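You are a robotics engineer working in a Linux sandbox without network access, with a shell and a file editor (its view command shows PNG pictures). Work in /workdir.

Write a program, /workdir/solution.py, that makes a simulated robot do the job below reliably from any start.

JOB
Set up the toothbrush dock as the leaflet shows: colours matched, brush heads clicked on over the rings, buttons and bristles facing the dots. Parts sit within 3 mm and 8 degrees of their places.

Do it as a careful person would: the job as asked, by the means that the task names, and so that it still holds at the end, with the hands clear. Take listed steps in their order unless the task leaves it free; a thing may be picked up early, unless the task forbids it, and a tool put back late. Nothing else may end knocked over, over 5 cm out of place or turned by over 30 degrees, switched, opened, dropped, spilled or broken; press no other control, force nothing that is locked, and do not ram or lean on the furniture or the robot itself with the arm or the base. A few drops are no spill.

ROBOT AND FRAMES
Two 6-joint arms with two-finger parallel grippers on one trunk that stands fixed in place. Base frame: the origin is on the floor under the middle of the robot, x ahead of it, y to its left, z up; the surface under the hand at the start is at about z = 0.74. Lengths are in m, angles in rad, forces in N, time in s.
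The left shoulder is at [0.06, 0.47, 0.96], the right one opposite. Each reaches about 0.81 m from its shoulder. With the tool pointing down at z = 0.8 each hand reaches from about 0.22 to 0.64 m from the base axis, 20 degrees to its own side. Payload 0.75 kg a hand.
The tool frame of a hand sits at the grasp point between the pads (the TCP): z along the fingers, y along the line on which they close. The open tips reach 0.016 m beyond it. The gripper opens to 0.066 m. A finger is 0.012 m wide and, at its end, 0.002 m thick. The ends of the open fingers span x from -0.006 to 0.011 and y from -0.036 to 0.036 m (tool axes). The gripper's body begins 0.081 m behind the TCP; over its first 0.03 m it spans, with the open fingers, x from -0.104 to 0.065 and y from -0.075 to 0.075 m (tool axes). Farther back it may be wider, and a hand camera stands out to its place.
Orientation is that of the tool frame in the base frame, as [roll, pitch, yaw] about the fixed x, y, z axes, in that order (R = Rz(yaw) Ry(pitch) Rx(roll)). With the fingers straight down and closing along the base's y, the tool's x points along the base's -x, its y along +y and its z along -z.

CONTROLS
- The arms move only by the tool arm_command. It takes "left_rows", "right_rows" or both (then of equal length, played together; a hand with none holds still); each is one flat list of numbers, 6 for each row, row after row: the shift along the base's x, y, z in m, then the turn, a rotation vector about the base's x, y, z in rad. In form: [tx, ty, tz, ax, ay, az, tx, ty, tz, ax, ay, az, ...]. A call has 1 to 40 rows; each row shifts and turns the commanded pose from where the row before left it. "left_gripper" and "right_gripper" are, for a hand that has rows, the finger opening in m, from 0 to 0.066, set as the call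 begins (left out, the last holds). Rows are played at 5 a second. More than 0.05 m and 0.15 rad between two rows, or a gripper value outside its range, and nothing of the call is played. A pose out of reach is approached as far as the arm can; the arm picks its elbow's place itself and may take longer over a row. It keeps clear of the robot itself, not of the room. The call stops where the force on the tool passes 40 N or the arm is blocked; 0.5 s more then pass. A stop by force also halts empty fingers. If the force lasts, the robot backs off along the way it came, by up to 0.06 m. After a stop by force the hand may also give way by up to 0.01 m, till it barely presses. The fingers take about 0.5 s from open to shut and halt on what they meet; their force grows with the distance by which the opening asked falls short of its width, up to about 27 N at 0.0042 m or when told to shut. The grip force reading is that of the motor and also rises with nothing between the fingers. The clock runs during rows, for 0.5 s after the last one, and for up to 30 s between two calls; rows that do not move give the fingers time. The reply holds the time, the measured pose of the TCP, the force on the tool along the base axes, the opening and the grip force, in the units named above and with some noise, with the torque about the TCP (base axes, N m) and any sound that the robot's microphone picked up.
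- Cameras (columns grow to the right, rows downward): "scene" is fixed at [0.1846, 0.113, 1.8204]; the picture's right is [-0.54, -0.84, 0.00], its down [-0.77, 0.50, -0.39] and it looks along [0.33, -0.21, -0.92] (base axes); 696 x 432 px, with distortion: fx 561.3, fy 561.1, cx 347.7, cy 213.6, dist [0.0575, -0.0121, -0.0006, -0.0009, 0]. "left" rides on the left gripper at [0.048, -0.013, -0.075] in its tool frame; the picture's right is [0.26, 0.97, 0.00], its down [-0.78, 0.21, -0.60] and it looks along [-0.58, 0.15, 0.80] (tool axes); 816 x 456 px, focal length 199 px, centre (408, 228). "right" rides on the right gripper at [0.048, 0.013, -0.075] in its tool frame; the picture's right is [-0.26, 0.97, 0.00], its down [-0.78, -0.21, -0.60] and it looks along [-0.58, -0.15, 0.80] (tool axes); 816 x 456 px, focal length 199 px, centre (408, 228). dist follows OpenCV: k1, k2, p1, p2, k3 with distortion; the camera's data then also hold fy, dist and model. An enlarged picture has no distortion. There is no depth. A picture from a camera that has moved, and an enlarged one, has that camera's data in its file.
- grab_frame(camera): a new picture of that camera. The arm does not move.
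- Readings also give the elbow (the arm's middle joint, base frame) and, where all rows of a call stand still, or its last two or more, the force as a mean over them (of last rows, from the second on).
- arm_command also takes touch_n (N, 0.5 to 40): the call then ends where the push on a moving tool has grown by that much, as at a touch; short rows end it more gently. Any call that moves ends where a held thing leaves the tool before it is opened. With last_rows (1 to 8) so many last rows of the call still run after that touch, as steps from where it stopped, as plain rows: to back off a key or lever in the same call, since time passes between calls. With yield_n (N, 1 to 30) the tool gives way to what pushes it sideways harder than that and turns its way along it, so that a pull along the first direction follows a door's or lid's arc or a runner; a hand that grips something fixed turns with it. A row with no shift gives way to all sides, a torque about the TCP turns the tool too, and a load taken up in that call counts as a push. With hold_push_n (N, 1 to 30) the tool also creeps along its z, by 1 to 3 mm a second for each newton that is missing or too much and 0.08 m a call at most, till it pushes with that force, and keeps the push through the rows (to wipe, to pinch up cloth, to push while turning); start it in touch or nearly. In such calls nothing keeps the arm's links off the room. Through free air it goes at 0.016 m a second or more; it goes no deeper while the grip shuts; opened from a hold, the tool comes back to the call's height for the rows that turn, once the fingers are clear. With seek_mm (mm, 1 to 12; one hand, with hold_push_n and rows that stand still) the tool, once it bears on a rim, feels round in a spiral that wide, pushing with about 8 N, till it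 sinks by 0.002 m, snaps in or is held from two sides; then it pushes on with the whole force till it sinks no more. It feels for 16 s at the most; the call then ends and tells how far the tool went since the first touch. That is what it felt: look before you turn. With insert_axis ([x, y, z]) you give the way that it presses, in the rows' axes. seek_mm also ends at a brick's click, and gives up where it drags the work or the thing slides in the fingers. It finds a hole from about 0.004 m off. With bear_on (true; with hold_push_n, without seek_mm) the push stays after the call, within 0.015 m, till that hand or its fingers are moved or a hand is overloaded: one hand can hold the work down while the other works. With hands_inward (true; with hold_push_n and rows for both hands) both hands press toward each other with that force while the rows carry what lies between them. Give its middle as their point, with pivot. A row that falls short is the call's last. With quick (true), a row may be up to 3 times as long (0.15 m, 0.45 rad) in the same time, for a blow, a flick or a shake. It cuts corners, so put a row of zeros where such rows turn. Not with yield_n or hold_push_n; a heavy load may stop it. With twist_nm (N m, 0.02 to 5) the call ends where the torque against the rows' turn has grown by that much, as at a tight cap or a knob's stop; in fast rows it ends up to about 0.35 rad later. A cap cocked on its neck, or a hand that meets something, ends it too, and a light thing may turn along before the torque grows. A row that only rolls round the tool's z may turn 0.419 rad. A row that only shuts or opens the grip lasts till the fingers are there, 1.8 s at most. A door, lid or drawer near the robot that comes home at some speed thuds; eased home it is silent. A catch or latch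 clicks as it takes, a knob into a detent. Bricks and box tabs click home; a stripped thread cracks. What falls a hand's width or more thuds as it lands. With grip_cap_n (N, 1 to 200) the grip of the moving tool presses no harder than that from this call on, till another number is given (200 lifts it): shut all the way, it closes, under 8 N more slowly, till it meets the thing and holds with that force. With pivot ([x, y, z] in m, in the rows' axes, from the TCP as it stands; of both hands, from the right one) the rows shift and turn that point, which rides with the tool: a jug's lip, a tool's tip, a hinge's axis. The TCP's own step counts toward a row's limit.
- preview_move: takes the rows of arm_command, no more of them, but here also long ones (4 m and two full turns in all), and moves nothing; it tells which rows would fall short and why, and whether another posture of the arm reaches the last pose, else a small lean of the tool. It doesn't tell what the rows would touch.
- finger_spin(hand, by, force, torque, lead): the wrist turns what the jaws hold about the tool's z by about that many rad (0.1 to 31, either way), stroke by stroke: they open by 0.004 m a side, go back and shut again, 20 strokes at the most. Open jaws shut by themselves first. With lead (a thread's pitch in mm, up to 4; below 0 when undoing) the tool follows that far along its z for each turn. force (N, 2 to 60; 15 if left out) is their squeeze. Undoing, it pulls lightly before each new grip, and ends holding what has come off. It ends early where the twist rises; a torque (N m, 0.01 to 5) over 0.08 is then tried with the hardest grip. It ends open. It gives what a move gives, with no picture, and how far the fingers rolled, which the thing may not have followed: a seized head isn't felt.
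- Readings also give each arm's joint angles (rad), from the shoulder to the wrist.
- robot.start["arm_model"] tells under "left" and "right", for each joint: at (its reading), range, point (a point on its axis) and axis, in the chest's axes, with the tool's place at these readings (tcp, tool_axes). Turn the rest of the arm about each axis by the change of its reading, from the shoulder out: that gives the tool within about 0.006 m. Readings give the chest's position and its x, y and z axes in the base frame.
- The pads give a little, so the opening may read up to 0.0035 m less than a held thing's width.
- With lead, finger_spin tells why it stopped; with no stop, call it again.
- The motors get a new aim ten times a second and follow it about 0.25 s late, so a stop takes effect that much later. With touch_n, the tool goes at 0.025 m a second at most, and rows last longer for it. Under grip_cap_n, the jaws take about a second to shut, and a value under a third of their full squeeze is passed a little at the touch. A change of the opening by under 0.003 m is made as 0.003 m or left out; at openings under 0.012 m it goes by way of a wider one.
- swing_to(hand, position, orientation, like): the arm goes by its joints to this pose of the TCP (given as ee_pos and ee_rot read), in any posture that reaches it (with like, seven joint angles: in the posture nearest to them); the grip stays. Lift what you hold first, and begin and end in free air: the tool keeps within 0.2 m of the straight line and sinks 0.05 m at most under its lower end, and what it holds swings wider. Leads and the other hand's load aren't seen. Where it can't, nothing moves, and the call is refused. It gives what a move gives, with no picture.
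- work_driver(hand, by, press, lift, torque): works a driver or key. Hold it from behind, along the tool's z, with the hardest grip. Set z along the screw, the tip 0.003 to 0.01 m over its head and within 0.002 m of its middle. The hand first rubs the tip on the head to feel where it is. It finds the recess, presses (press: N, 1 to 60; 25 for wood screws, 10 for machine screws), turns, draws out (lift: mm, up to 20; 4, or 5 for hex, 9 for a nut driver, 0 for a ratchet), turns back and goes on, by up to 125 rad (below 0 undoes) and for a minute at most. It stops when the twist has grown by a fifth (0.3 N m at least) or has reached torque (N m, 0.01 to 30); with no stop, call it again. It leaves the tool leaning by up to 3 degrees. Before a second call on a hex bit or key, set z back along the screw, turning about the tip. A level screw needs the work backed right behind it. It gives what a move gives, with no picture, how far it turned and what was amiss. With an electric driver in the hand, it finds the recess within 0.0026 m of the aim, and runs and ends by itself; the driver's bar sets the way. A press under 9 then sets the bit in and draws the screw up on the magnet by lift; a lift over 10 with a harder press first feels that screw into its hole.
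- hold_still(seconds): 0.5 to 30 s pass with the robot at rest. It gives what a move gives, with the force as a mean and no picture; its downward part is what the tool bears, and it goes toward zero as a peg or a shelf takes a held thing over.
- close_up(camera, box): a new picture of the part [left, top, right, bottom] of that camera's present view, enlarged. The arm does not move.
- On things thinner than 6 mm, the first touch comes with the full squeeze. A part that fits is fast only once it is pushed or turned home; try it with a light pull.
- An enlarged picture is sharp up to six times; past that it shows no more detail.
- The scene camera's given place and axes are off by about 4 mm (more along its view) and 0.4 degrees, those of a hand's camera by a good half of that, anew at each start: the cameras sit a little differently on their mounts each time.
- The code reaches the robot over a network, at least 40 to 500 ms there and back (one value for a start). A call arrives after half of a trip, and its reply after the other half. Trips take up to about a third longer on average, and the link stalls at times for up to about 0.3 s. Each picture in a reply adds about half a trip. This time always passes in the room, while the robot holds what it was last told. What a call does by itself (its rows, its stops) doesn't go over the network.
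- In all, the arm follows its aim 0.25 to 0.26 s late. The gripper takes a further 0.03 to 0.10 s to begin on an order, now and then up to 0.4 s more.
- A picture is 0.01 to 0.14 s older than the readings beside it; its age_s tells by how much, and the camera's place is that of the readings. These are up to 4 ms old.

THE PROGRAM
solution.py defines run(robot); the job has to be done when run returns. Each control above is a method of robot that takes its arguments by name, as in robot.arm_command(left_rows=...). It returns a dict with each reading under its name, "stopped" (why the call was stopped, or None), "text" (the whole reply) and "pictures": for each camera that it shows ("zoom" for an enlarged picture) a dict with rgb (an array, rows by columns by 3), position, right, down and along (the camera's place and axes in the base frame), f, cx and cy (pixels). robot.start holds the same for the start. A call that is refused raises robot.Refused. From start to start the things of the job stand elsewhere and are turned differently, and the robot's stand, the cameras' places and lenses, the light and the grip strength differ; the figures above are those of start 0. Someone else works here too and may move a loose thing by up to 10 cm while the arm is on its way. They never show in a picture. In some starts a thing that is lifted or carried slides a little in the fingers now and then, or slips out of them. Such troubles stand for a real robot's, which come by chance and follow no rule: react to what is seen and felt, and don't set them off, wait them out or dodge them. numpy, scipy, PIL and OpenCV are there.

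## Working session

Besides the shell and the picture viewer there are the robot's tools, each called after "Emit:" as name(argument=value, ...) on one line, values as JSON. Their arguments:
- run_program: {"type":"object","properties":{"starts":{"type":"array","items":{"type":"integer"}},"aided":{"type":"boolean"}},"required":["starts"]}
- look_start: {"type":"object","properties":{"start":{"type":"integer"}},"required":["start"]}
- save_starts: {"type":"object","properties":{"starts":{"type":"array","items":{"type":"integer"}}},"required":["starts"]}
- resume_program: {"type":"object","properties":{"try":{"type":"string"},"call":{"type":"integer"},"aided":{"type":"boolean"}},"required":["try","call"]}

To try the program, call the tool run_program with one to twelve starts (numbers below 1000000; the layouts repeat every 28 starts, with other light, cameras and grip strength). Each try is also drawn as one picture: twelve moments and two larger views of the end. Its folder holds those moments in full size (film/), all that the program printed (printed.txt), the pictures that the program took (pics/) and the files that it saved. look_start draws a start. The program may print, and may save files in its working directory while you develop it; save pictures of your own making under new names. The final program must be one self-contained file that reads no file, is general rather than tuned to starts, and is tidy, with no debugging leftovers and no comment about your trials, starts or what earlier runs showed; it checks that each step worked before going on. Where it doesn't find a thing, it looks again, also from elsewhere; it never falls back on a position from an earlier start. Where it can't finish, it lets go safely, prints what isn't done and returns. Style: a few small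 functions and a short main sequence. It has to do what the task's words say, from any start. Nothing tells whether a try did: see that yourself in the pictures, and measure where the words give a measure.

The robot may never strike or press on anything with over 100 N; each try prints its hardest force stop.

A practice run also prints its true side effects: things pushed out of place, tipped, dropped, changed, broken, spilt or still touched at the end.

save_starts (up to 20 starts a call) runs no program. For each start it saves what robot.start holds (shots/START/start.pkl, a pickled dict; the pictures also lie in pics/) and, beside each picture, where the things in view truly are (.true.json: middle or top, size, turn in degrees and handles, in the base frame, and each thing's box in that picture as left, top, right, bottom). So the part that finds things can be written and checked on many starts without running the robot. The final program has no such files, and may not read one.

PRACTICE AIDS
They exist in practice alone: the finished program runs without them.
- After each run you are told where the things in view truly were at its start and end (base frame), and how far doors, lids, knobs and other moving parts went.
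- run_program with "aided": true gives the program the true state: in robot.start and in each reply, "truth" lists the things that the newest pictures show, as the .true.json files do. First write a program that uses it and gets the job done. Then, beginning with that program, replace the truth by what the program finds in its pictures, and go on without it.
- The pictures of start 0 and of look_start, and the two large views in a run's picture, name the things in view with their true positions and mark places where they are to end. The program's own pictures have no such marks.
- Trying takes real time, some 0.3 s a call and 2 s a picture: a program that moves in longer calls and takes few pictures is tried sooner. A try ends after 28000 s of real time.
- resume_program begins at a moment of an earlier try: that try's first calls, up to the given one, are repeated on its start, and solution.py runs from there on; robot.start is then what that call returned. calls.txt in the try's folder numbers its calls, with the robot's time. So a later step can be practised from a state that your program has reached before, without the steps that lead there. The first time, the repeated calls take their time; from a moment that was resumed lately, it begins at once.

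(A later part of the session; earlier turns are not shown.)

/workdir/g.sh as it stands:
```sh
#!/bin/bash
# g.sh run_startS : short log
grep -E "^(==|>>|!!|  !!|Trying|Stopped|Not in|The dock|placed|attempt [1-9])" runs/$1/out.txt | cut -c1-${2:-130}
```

View /workdir/v/a.png

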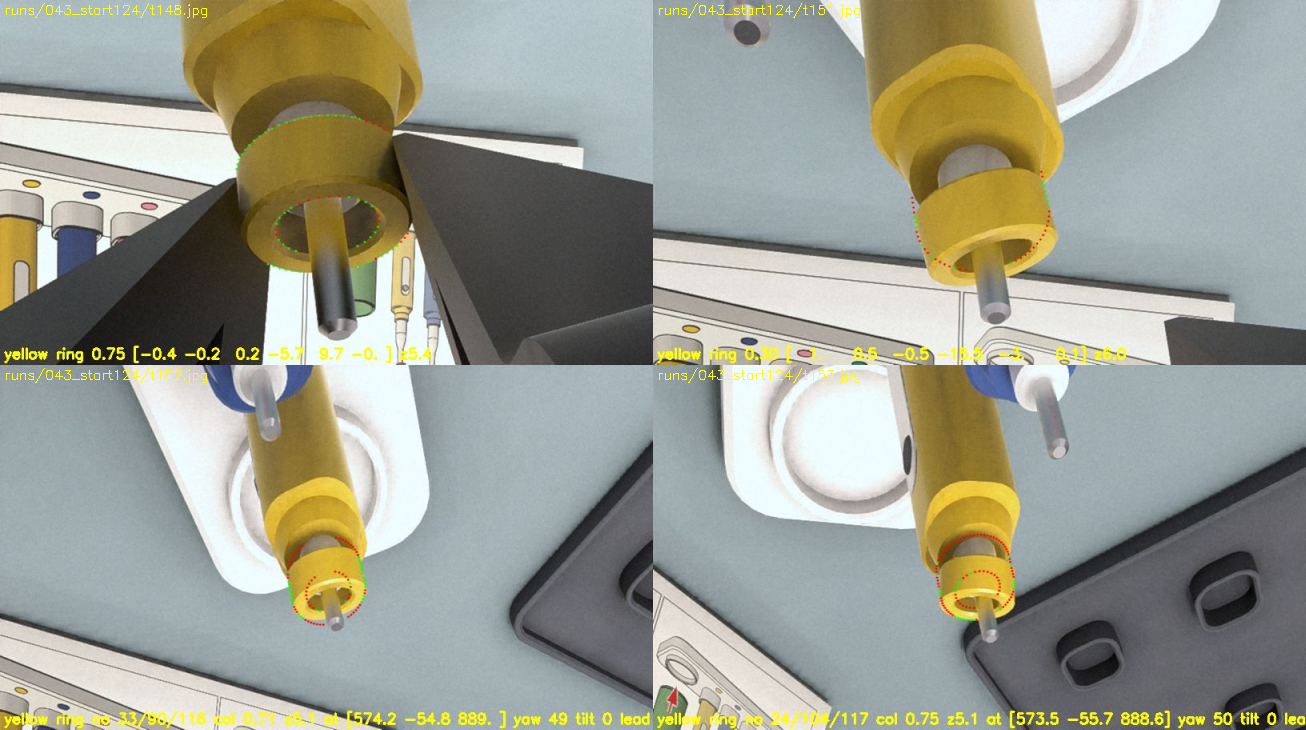

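```bash
cd /workdir && ls -d runs/0[2-4]*_start* | wc -l; for d in runs/0[2-4]*_start*; do if [ -f $d/out.txt ] && grep -q "^  !!.*held thing left" $d/out.txt; then echo $d $(grep -c "^  !!.*held thing left" $d/out.txt) $(grep -B30 "^  !!.*held thing left" $d/out.txt | grep "^>>" | tail -1 | cut -c1-30) $(grep -E '^(Stopped|The dock)' $d/out.txt| cut -c1-40); fi; done; echo; grep -c "has slid" runs/0[34]*_start*/out.txt | grep -v ":0"; ./g.sh 043_start112 100 | grep -v "^==\|snap\|^placed" | head -48
```

```text
88
runs/024_start1 2 >> pink handle right 0.3 pink
runs/043_start127 1 >> pink handle left 9.4 spot [ Stopped: too many tries

runs/030_start1/out.txt:2
runs/035_start47/out.txt:2
runs/039_start73/out.txt:7
runs/040_start72/out.txt:2
runs/040_start77/out.txt:1
runs/040_start83/out.txt:1
runs/041_start69/out.txt:2
runs/041_start75/out.txt:1
runs/043_start121/out.txt:1
runs/043_start134/out.txt:1
>> yellow handle left 10.1 spot [ 1.8  0.  96.7] lean 15
>> yellow handle right 0.4 yellow handle [ 0.   0.  82.9] lean 30
attempt 1 yellow handle [  1.9   2.2   5.6 -10.6  18.5  17.9]
attempt 2 yellow handle [ 2.3  2.2  0.3 12.3 -9.1  6.8]
>> blue handle left 9.5 spot [ 0.   0.  82.9] lean 30
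>> blue handle right 0.2 blue handle [ 0.   0.  82.9] lean 30
attempt 1 blue handle [  1.1   0.4  18.5 -52.   24.7 -49.3]
attempt 2 blue handle [  1.1   0.9  18.5 -15.7   1.2  -6. ]
attempt 3 blue handle [  0.6   0.6  17.8 -25.4   7.5   4.4]
attempt 4 blue handle [  0.7   0.8  17.9 -26.    6.2   0.7]
attempt 5 blue handle [  0.6   0.1  15.9 -19.4  14.9  -4.6]
attempt 6 blue handle [ 1.4  3.2 20.  -1.9  4.4 -5.2]
Trying again: the blue handle does not go in
attempt 1 blue handle [ 3.9  3.4 19.9 15.2 -9.8 -0.3]
attempt 2 blue handle [  1.6   0.7  18.5  -6.8   0.3 -15.3]
attempt 3 blue handle [  1.7   1.6  18.2  -5.6   5.  -17.6]
attempt 4 blue handle [ 0.9  1.6 18.6 -6.7 -0.7  2.3]
attempt 5 blue handle [ 1.8  0.6 18.5  1.3  5.  -1.1]
attempt 6 blue handle [ 2.   3.3 19.9  2.3 -6.1  5.8]
Trying again: the blue handle does not go in
attempt 1 blue handle [ 3.7  3.1 19.9 -0.2 -2.   5.4]
attempt 2 blue handle [ 2.2  1.  18.6 -2.5 -8.   1. ]
attempt 3 blue handle [  1.1   1.5  18.5 -16.9  19.1  -9.9]
attempt 4 blue handle [  0.5   0.3   0.1 -19.1  -1.9  -2.1]
>> pink handle left 9.5 spot [ 0.   0.  82.9] lean 30
>> pink handle right 0.2 pink handle [ 0.   0.  82.9] lean 30
attempt 1 pink handle [ 1.1  0.5  0.1 -1.   4.3 -6. ]
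>> teal handle left 9.6 spot [-0.   0.  82.9] lean 30
>> teal handle right 0.2 teal handle [ 0.   0.  82.9] lean 30
attempt 1 teal handle [  4.1   2.7  20.1 -14.9   9.5   5.5]
attempt 2 teal handle [ 2.1  1.7 17.4  4.3 -8.8 -8.2]
attempt 3 teal handle [  2.1   0.8  18.8 -28.2   9.1   5.8]
attempt 4 teal handle [  1.    0.7  13.4 -22.6   8.1 -14.5]
attempt 5 teal handle [  2.4   1.8  18.  -10.3   0.1  -2.4]
attempt 6 teal handle [  1.3   2.1  19.7 -28.5  20.9   0.2]
Trying again: the teal handle does not go in
attempt 1 teal handle [  1.2   0.9  17.7 -23.2  -0.9  -2.6]
attempt 2 teal handle [  2.1   0.5  19.  -26.7   2.3   4.9]
attempt 3 teal handle [  0.6   0.6  18.2 -34.1  22.8  -3.9]
attempt 4 teal handle [ -0.1  -0.4   0.1  -3.7 -16.9  -4.8]
>> yellow ring right 2.2 yellow ring [ 2.9 -0.8 18.4] lean 30
>> blue ring right 2.3 blue ring [ 0.   3.  18.4] lean 30
>> pink ring right 3.1 pink ring [ 0.3  0.  18. ] lean 15
>> teal ring right 2.3 teal ring [-0.  -3.  18.4] lean 30
>> yellow brush head right 5.6 yellow brush head [-1.3  0.7 21.5] lean 30
>> blue brush head right 5.4 blue brush head [-1.3 -0.7 21.5] lean 30
attempt 1 head [ 0.7  3.  17.6 -8.2 10.1  3.7]
attempt 2 head [  1.1   1.9  17.6  14.3 -10.1  -4. ]
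```

```bash
cd /workdir && awk '/^>> timer/{f=1} f{print}' runs/043_start121/out.txt | grep -v "^  h " | cut -c1-150 | head -60
```

```text
>> timer left 0.9 timer [ 1.2  2.1 82.4] lean 40
  t281 c774 timer 0.87 [ 1.9 -0.1  1.2 -9.3 10.6  0.3] z3.7 TRUE [ 7.8  0.2 -0.9] dyaw 9.5 tilt 0
  t282 c776 timer 0.75 [-0.2  1.1  0.1 -4.   2.4  0.1] z2.9 TRUE [ 8.  -1.1 -1. ] dyaw 9.5 tilt 0
  t283 c778 timer 0.66 [ 0.6  0.1  0.1 -4.8  0.4  0.4] z2.7 TRUE [ 7.4 -1.4 -1.1] dyaw 9.5 tilt 0
  t284 c780 timer 0.63 [-0.1  0.2 -0.  -5.7  4.2  0.2] z2.4 TRUE [ 7.3 -1.9 -1. ] dyaw 9.4 tilt 0
pick miss [1.7 0.9 0.2]
pick miss [0.4 0.8 0.8]
width 18.4 20.0
  t285 c784 timer 0.84 [  1.3   0.9   0.6 -16.9 -13.3   0.5] z1.9 TRUE [ 7.5 -2.3 -1.8] dyaw 8.2 tilt 1
  > 0.5 timer
  t286 c786 timer 0.80 [-0.7  0.5 -0.2  7.2 11.6 -0.1] z1.9 TRUE [ 8.4 -0.9  1.2] dyaw 8.4 tilt 4
  t287 c787 dock 0.72 [  1.1   3.1  -3.8  13.  -13.2   5.9] z3.7 TRUE [ 7.2 -2.7  1. ] dyaw -0.9 tilt 0
  t288 c790 timer 0.84 [ 0.   0.  -0.  -1.   1.9  0. ] z1.9 TRUE [ 8.3 -0.8  0.9] dyaw 8.3 tilt 4
  t289 c791 dock 0.62 [-0.2 -0.1  0.2  0.2 -1.5  0.8] z3.8 TRUE [ 7.4 -2.6  0.9] dyaw -1.0 tilt 0
  t290 c799 timer 0.77 [-0.1  0.   0.2  0.1 -3.   0.1] z1.9 TRUE [ 8.4 -0.9  0.8] dyaw 8.3 tilt 4
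  t291 c800 dock 0.62 [-0.1  0.1 -0.   1.3  0.5 -0.6] z3.8 TRUE [ 7.5 -2.7  0.9] dyaw -1.0 tilt 0
attempt 0 timer [-0.7 -3.4 40.6 -9.9 21.1 -4.8]
  t292 c804 timer 0.81 [ 0.2 -0.1 -0.3 -1.3  7.2 -0.1] z1.9 TRUE [ 8.4 -0.3  1. ] dyaw 8.3 tilt 2
  t293 c805 dock 0.67 [ 0.1 -0.3 -0.1 -0.8 -0.1 -0.2] z4.0 TRUE [ 7.4 -2.4  1. ] dyaw -0.9 tilt 0
  t294 c820 timer 0.72 [ 0.  -0.1 -0.1 -0.4 -0.3  0.1] z1.9 TRUE [ 7.5 -1.4  1.4] dyaw 8.2 tilt 2
  t295 c821 dock 0.56 [ 0.1  0.3  0.2 -0.4  0.5  0.2] z4.1 TRUE [ 7.3 -2.6  0.9] dyaw -1.0 tilt 0
attempt 1 timer [-2.4 -0.4 47.7  3.   6.5 -2.9]
  t296 c825 timer 0.86 [-0.2 -0.1  0.3 -1.9 -4.7 -0. ] z1.9 TRUE [ 8.5 -1.2  0.2] dyaw 8.1 tilt 2
  t297 c826 dock 0.66 [-0.1 -0.1 -0.1  0.4  0.  -0.1] z4.1 TRUE [ 7.4 -2.5  1. ] dyaw -1.0 tilt 0
  t298 c841 timer 0.79 [ 0.  -0.2 -0.1 -3.6  2.5 -0. ] z1.9 TRUE [ 8.7 -1.4  0.2] dyaw 8.3 tilt 2
  t299 c842 dock 0.66 [ 0.   0.1  0.1 -0.2  0.  -0.1] z4.1 TRUE [ 7.4 -2.6  0.8] dyaw -0.9 tilt 0
attempt 2 timer [-2.3  1.8 49.7  5.9  0.5 -4.7]
  t300 c846 timer 0.81 [ 0.  -0.1 -0.   0.5 -3.1 -0. ] z1.9 TRUE [ 8.3 -1.   0.3] dyaw 8.0 tilt 2
  t301 c847 dock 0.69 [ 0.1 -0.4 -0.1  0.1 -0.6 -0.2] z4.0 TRUE [ 7.3 -2.2  0.9] dyaw -0.9 tilt 0
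  t302 c862 timer 0.77 [-0.  -0.1 -0.  -2.8  5.1  0.1] z1.9 TRUE [ 8.3 -1.3  1. ] dyaw 8.0 tilt 2
  t303 c863 dock 0.59 [-0.   0.4 -0.1  0.1  0.2  0.3] z4.1 TRUE [ 7.3 -2.6  1. ] dyaw -1.0 tilt 0
attempt 3 timer [-2.   1.7 47.3  6.7  1.3  0.1]
  t304 c867 timer 0.87 [ 0.  -0.1 -0.1  0.1 -1.5 -0.1] z1.9 TRUE [ 8.5 -1.1  0.8] dyaw 7.7 tilt 2
  t305 c868 dock 0.66 [-0.1 -0.1 -0.1 -0.9 -0.  -0.2] z4.1 TRUE [ 7.4 -2.5  1.1] dyaw -0.9 tilt 0
  t306 c883 timer 0.76 [ 0.   0.  -0.1 -0.5  3.8  0. ] z1.9 TRUE [ 8.5 -0.7  1.3] dyaw 7.8 tilt 2
  t307 c884 dock 0.62 [ 0.1 -0.2  0.2  0.9  0.1 -0.1] z4.1 TRUE [ 7.4 -2.3  0.8] dyaw -0.9 tilt 0
attempt 4 timer [-2.3  1.4 47.8  7.   6.1  3.9]
  t308 c888 timer 0.85 [-0.2 -0.   0.3 -0.  -4.9 -0.1] z1.9 TRUE [ 8.3 -0.5  0.9] dyaw 7.2 tilt 2
  t309 c889 dock 0.70 [-0.1  0.1 -0.1 -0.6  0.3 -0.2] z4.0 TRUE [ 7.5 -2.4  0.9] dyaw -0.9 tilt 0
  t310 c904 timer 0.80 [ 0.1 -0.1 -0.1 -1.9  3.5 -0. ] z1.9 TRUE [ 8.  -0.4  1.1] dyaw 7.4 tilt 2
  t311 c905 dock 0.58 [ 0.   0.   0.   0.9 -0.7  0.9] z4.1 TRUE [ 7.4 -2.4  0.9] dyaw -1.0 tilt 0
attempt 5 timer [-1.7  2.2 49.   6.6  1.8 -6.2]
  t312 c909 timer 0.81 [ 0.  -0.  -0.   0.6 -1.  -0.1] z1.9 TRUE [ 8.3 -1.2  1. ] dyaw 7.2 tilt 2
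  t313 c910 dock 0.67 [ 0.2  0.2 -0.4 -0.7  0.4 -0.6] z4.1 TRUE [ 7.2 -2.6  1.3] dyaw -0.9 tilt 0
  t314 c925 timer 0.78 [-0.1 -0.1  0.1 -0.9 -2.4  0. ] z1.9 TRUE [ 8.1 -1.3  0.8] dyaw 7.4 tilt 2
  t315 c926 dock 0.57 [-0.1  0.1  0.4  1.   0.1  0.6] z4.1 TRUE [ 7.3 -2.7  0.9] dyaw -1.0 tilt 0
attempt 6 timer [-2.9  3.  48.3 12.7  0.3 -6.8]
Trying again: the timer does not go in
  > 1.2 timer
  t316 c930 timer 0.22 [  0.8   0.1   0.6  -8.  -12.9   1.4] z1.9 TRUE [ 7.8 -2.  -0.3] dyaw 7.3 tilt 10
  t317 c931 timer 0.26 [ -37.1   39.4   21.1  617.3  655.  -146.1] z1.6 TRUE [ 22.6 -17.   -8.8] dyaw 12.0 tilt 10
  t318 c932 dock 0.29 [-0.1  0.3  0.4 -0.1  0.5  3.8] z4.1 TRUE [ 7.4 -2.9  0.5] dyaw -1.2 tilt 0
  t319 c933 dock 0.27 [ 4.2 -1.1 -1.2 -2.   7.2 -1. ] z1.0 TRUE [ 2.9 -1.6  2.1] dyaw -0.9 tilt 0
Trying again: the dock is not where it was
  !! c935 left ['stopped in row 5 (left hand): the force on the tool passed its limit at 46 N (the readings are from after the stop) (hand on the othe
Trying again: stopped in row 5 (left hand): the force on the tool passed its limit at 46 N (the readings are from after the stop) (hand on the other a
  t320 c941 dock maybe 259/388/560 col 0.18 z2.2 at [450.9 -52.3 739.8] yaw 16 tilt 0 lead 130 TRUE [ 7.1 -0.8  0.7] dyaw -1.0 tilt 0
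  t321 c945 dock no 153/306/485 col -0.00 z2.0 at [448.9 -50.4 741.1] yaw 16 tilt 1 lead 0 TRUE [ 9.3 -2.8 -0.6] dyaw -1.3 tilt 0
  t322 c947 dock no 161/308/485 col -0.00 z2.0 at [448.9 -50.6 741.1] yaw 16 tilt 1 lead 14 TRUE [ 9.2 -2.6 -0.6] dyaw -1.3 tilt 0
  t323 c950 dock no 20/314/560 col -0.04 z3.4 at [525.2 -34.8 739.2] yaw 127 tilt 1 lead -274 TRUE [-67.3 -18.2   1.3] dyaw -111.9 tilt 0
```

```bash
cd /workdir && grep "c935" runs/043_start121/out.txt | cut -c1-330; awk '/^>> timer/{f=1} f{print} /^attempt 1 timer/{exit}' runs/043_start121/out.txt | grep "^  h " | cut -c1-110 | head -12; grep -E "^ *(78[5-9]|79[0-9]|93[3-6]) " runs/043_start121/calls.txt | cut -c1-260 | head; ls runs/043_start121 | grep -v "^t[0-9]\|^ck"; awk '/^>> timer/{f=1} f{print}' runs/043_start121/out.txt | grep -v "^  h " | cut -c1-150 | tail -n +61 | grep -v "^  t3[23]" | head -20
```

```text
  !! c935 left ['stopped in row 5 (left hand): the force on the tool passed its limit at 46 N (the readings are from after the stop) (hand on the other arm); the commanded pose is now the measured one'] stopped in row 5 (left hand): the force on the tool passed its limit at 46 N (the readings are from after the stop) (hand on th
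  h 20.0 [-0.8 -2.3 41.9 -6.6 22.1 -4.2] [-2.1, 3.7, 0.5]
  h 18.7 [-0.5 -1.7 40.7 -6.3 25.2 -6.7] [-1.4, 5.0, 1.0]
  h 15.5 [-0.5 -2.  40.7 -7.8 25.4 -5.9] [-1.4, 5.6, 0.3]
  h 15.5 [-0.5 -2.2 40.5 -7.8 25.4 -5.9] [-1.5, 4.3, 0.8]
  h 15.5 [-0.4 -2.6 40.5 -7.8 25.5 -5.9] [-1.6, 4.0, 0.4]
  h 15.5 [-0.4 -2.7 40.4 -7.8 25.5 -5.9] [-1.0, 3.9, 1.1]
  h 15.5 [-0.4 -2.9 40.3 -9.3 25.8 -7.2] [-1.5, 3.1, 0.2]
  h 12.3 [-0.4 -3.  40.2 -9.3 25.8 -7.2] [-0.2, 3.9, 0.8]
  h 45.6 [-0.8 -1.5 52.8 -5.1 -4.8 -5.6] [0.3, -1.4, 1.0]
  h 41.1 [-0.9 -0.5 51.3 -2.3  3.8 -4.8] [0.0, -0.9, 1.4]
  h 37.9 [-1.  -0.2 50.8 -0.8  3.4 -3.5] [0.7, 0.2, 1.9]
  h 34.7 [-1.3 -0.2 50.4 -0.8  3.4 -5.5] [-1.4, 2.7, 0.6]
785 1512.5 s arm_command
786 1513.0 s close_up
787 1513.9 s close_up
788 1515.6 s arm_command
789 1517.0 s arm_command
790 1517.4 s close_up
791 1518.3 s close_up
792 1520.2 s arm_command
793 1521.5 s arm_command
794 1523.0 s arm_command
calls.txt
film
film.png
fl.pkl
log.pkl
out.txt
pics
printed.txt
solution.py
  > 1.2 timer
Trying again: the timer has slid in the fingers
  > 2.6 timer
attempt 0 timer [ 3.  -2.1  7.6  8.5 -6.6  0.4]
  t340 c1013 timer 0.83 [-1.2  1.2  0.2 14.9 15.1 -0.1] z1.9 TRUE [ 8.5 -2.2  0.1] dyaw 3.3 tilt 4
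  t341 c1014 dock 0.78 [ 0.2 -0.3 -0.2 -0.7 -0.6  0.1] z3.1 TRUE [ 7.4 -2.9  1.6] dyaw -1.0 tilt 0
attempt 1 timer [ 1.9 -0.5 14.2 32.9 18.3 10.6]
  t342 c1018 timer 0.82 [-0.1  0.2  0.   1.6  0.6  0. ] z1.9 TRUE [ 8.4 -1.5  0.8] dyaw 3.6 tilt 2
  t343 c1019 dock 0.76 [-0.1 -0.   0.1  0.1  0.5 -0.4] z3.3 TRUE [ 7.6 -2.9  1.5] dyaw -1.0 tilt 0
  t344 c1024 timer 0.69 [-1.8  1.7  0.2 22.3 17.8  0.2] z1.9 TRUE [ 8.5 -2.   0.3] dyaw 2.9 tilt 3
  t345 c1025 dock 0.74 [ 0.1  0.1  0.1 -0.4 -1.   0.2] z3.1 TRUE [ 7.5 -2.9  1.3] dyaw -1.0 tilt 0
attempt 2 timer [ 0.  -1.5 13.7 15.2 -1.   0.3]
  t346 c1029 timer 0.83 [-0.3  0.2 -0.1  4.2 10.2  0.1] z1.9 TRUE [ 7.9 -1.7  0.6] dyaw 2.3 tilt 3
  t347 c1030 dock 0.75 [ 0.  -0.   0.   0.4  0.9  0.1] z3.3 TRUE [ 7.5 -2.9  1.3] dyaw -1.0 tilt 0
  t348 c1038 timer 0.79 [ 0.5 -0.2 -0.3  4.   2.4 -0. ] z1.9 TRUE [ 6.8 -1.8  1.1] dyaw 1.5 tilt 5
  t349 c1039 dock 0.77 [ 0.   0.3  0.1 -0.7 -0.5 -0.4] z2.7 TRUE [ 7.5 -3.3  1.2] dyaw -1.0 tilt 0
attempt 3 timer [ 2.2 -1.8  0.8 -0.8  5.4  8.5]
  t350 c1043 dock 0.88 [-0.2 -0.1  0.5 -0.4 -1.7  0.1] z3.1 TRUE [ 7.7 -3.2  0.7] dyaw -1.0 tilt 0
  t351 c1044 timer 0.84 [  1.1  -0.9  -0.1 -14.  -20.4   0.4] z2.6 TRUE [ 7.3 -1.   0.7] dyaw 4.0 tilt 0
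placed timer timer 0.84 [  1.1  -0.9  -0.1 -14.  -20.4   0.4]
```

```bash
cd /workdir && awk '/^>> blue handle right/{f=1} f{print} /^attempt 4 blue/{exit}' runs/043_start112/out.txt | cut -c1-135 | tail -n +9 | head -62
```

```text
  t132 c368 blue handle 0.88 [  0.1  -1.6   1.2 -18.9   8.5   5.6] z1.0 TRUE [7. 2. 0.] dyaw -1.6 tilt 1
  > 0.1 blue handle
  t133 c370 blue handle 0.79 [  0.1  -0.    0.   -2.3   0.5 -10.3] z1.0 TRUE [6.9 2.5 0.4] dyaw -1.2 tilt 0
  t134 c371 dock 0.84 [-0.1  0.2 -0.   1.7 -0.4 -0.2] z3.3 TRUE [7.2 2.6 0.7] dyaw -0.3 tilt 0
  h 26.0 [-0.7  0.4 26.   1.   1.2  1.9] [1.9, 0.4, 2.0]
  t135 c374 blue handle 0.76 [  1.3   0.    0.   -0.2 -10.8  -3.2] z1.0 TRUE [5.6 2.4 0.7] dyaw -1.1 tilt 0
  t136 c375 dock 0.86 [-0.   0.2 -0.1  0.1 -0.   0.6] z3.0 TRUE [7.3 2.4 0.8] dyaw -0.3 tilt 0
  h 24.7 [  1.2  -0.5  24.   -0.9 -10.8  -8.8] [5.2, 3.9, -2.5]
  h 21.5 [  0.5   0.   22.3  -3.4 -11.1  -7.7] [1.5, 0.2, 1.7]
  h 18.3 [ 0.2  0.5 18.3 -1.2 -9.9 -5.8] [1.1, 1.6, 0.5]
  h 15.1 [  1.2   1.   17.6   0.4 -14.8  -5.4] [0.0, -1.2, 6.7]
  h 11.9 [  2.4   2.9  17.2   9.1 -20.5  -8.3] [1.1, 0.3, 11.2]
  t137 c381 blue handle 0.84 [  0.8   0.2   0.4 -24.    6.9   6.8] z1.0 TRUE [4.5 0.1 1.6] dyaw -2.2 tilt 2
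  t138 c382 dock 0.82 [-0.2 -0.2  0.  -0.1  0.1  0.2] z3.0 TRUE [7.5 2.6 0.8] dyaw -0.3 tilt 0
attempt 0 blue handle [  3.5   3.6  14.9 -16.9 -13.9   0.8]
  h 25.0 [-0.5  0.4 26.   3.6  1.6 -0.4] [0.4, 0.2, 1.1]
  t139 c386 blue handle 0.82 [ -2.7  -4.   -0.3 -31.8  18.8 -20.7] z1.0 TRUE [6.1 2.1 0.4] dyaw -1.1 tilt 2
  t140 c387 dock 0.85 [ 0.2  0.2  0.2 -0.2  0.1 -0.1] z3.1 TRUE [7.3 2.4 0.6] dyaw -0.3 tilt 0
  h 21.5 [  0.8  -2.8  21.1 -36.   19.1 -25.3] [-6.2, -4.4, -0.7]
  h 21.5 [ -0.7  -1.1  21.2 -35.   22.2 -24.3] [-4.2, -4.3, -0.2]
  h 21.5 [ -1.   -0.6  21.3 -35.   22.1 -24.4] [-5.1, -3.8, -0.9]
  h 21.5 [  0.1   0.1  21.8 -33.5  20.9 -24.5] [-6.6, -4.5, -0.2]
  h 18.3 [  0.7   0.3  19.9 -32.5  18.5 -26. ] [1.0, -0.2, 0.7]
  h 15.1 [  0.3   0.4  18.4 -33.3  17.3 -22.8] [-1.0, -1.9, 3.8]
  h 11.9 [  1.2   1.7  18.2 -26.8  14.  -25.5] [0.3, -0.7, 7.8]
  t141 c395 blue handle 0.88 [ -1.1  -1.8   0.2 -23.1  10.4 -24.8] z1.0 TRUE [6.5 2.9 0.9] dyaw -0.5 tilt 3
  t142 c396 dock 0.83 [-0.1  0.1 -0.5  0.4 -0.4  0.3] z3.0 TRUE [7.4 2.4 1. ] dyaw -0.3 tilt 0
attempt 1 blue handle [  1.1   0.4  18.5 -52.   24.7 -49.3]
  h 25.0 [ 0.4  0.2 27.3  2.2 -2.7  9.6] [1.7, 0.8, 1.5]
  t143 c400 blue handle 0.81 [ -0.3  -0.3   0.   -3.9   2.5 -15.2] z1.0 TRUE [6.4 2.4 1.3] dyaw 1.1 tilt 0
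  t144 c401 dock 0.83 [ 0.  -0.   0.2  0.5  0.9 -0.8] z3.3 TRUE [7.3 2.4 0.8] dyaw -0.3 tilt 0
  h 21.5 [ 0.4  0.2 19.9 -3.2  0.1 -6.7] [1.1, 0.4, 1.8]
  h 21.5 [ -0.1  -1.1  19.2  -4.9   2.8 -11.6] [5.5, 3.9, -3.7]
  h 18.3 [ 0.2 -1.  19.1 -5.3  0.5 -8.3] [-3.0, -1.8, 0.1]
  h 15.1 [ 0.8  0.4 19.2 -0.8 -3.7 -4.8] [-0.2, -1.0, 3.6]
  h 11.9 [ 0.6  1.6 18.3  6.6 -5.9 -4.6] [0.2, -1.4, 8.7]
  t145 c407 blue handle 0.80 [ -0.5  -1.5   0.1 -21.4   6.5  -0.7] z1.0 TRUE [6.3 2.  0.8] dyaw 1.0 tilt 1
  t146 c408 dock 0.82 [-0.1  0.  -0.2 -0.4 -0.3  0.2] z3.1 TRUE [7.4 2.4 1. ] dyaw -0.3 tilt 0
attempt 2 blue handle [  1.1   0.9  18.5 -15.7   1.2  -6. ]
  h 25.0 [ 0.4 -0.9 26.8  1.4 -4.9  4.4] [0.5, 1.0, 0.3]
  t147 c412 blue handle 0.82 [-0.5 -0.6  0.  -8.2  5.9  1.4] z1.0 TRUE [6.9 2.4 0.7] dyaw 0.4 tilt 0
  t148 c413 dock 0.80 [-0.3 -0.2  0.2 -0.6 -0.2 -0.8] z3.3 TRUE [7.7 2.6 0.8] dyaw -0.3 tilt 0
  h 21.5 [ -0.5  -1.5  18.5 -10.7   6.2   3.6] [-0.5, -1.4, 0.5]
  h 21.5 [ 1.3  2.5 24.8 -6.6  4.   1.5] [-1.7, -0.8, -3.5]
  h 21.5 [ 1.1  2.3 21.8 -4.1 -0.1  6.3] [1.8, 0.7, 0.9]
  h 21.5 [-0.8 -0.9 17.6 -9.5  3.8  2.9] [7.2, 4.3, -3.3]
  h 15.1 [-0.2 -0.1 17.5 -8.6  1.6  6.8] [-8.4, -5.8, 2.3]
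  h 11.9 [-0.   1.3 17.5 -5.3  1.6 10.2] [-3.9, -4.3, 6.2]
  t149 c420 blue handle 0.83 [ -0.4  -1.4   0.1 -20.2   5.8  -4.2] z1.0 TRUE [6.7 2.7 1.8] dyaw 0.4 tilt 2
  t150 c421 dock 0.84 [ 0.3  0.2 -0.3  0.6 -0.3  0.4] z3.1 TRUE [7.4 2.3 1.1] dyaw -0.3 tilt 0
attempt 3 blue handle [  0.6   0.6  17.8 -25.4   7.5   4.4]
  h 25.0 [ 0.6  0.8 27.5  0.2 -4.   4. ] [0.8, 1.5, 0.6]
  t151 c425 blue handle 0.79 [-0.4 -0.7  0.  -8.7  4.3  0.4] z1.0 TRUE [7.2 2.4 0.9] dyaw 0.5 tilt 1
  t152 c426 dock 0.80 [-0.2  0.   0.3  0.4  0.5  0.3] z3.5 TRUE [7.6 2.3 0.8] dyaw -0.3 tilt 0
  h 21.5 [-1.3 -0.3 21.3 -7.3  0.6  0.4] [1.9, 0.0, 0.8]
  h 18.3 [-0.9  0.2 18.1 -8.2 -1.   4. ] [0.6, -1.7, 3.7]
  h 15.1 [-0.3  0.2 17.7 -3.3 -0.9  4.5] [-3.1, -2.3, 6.2]
  h 11.9 [ 0.2  1.8 17.6  2.7 -5.1  6.6] [-2.0, -2.3, 6.5]
  t153 c431 blue handle 0.81 [ -0.6  -1.8   0.1 -27.7  11.4  -5.3] z1.0 TRUE [6.5 2.5 1.4] dyaw 0.6 tilt 2
  t154 c432 dock 0.81 [ 0.1 -0.1 -0.  -0.8  0.  -0.2] z3.1 TRUE [7.5 2.4 0.8] dyaw -0.3 tilt 0
attempt 4 blue handle [  0.7   0.8  17.9 -26.    6.2   0.7]
```

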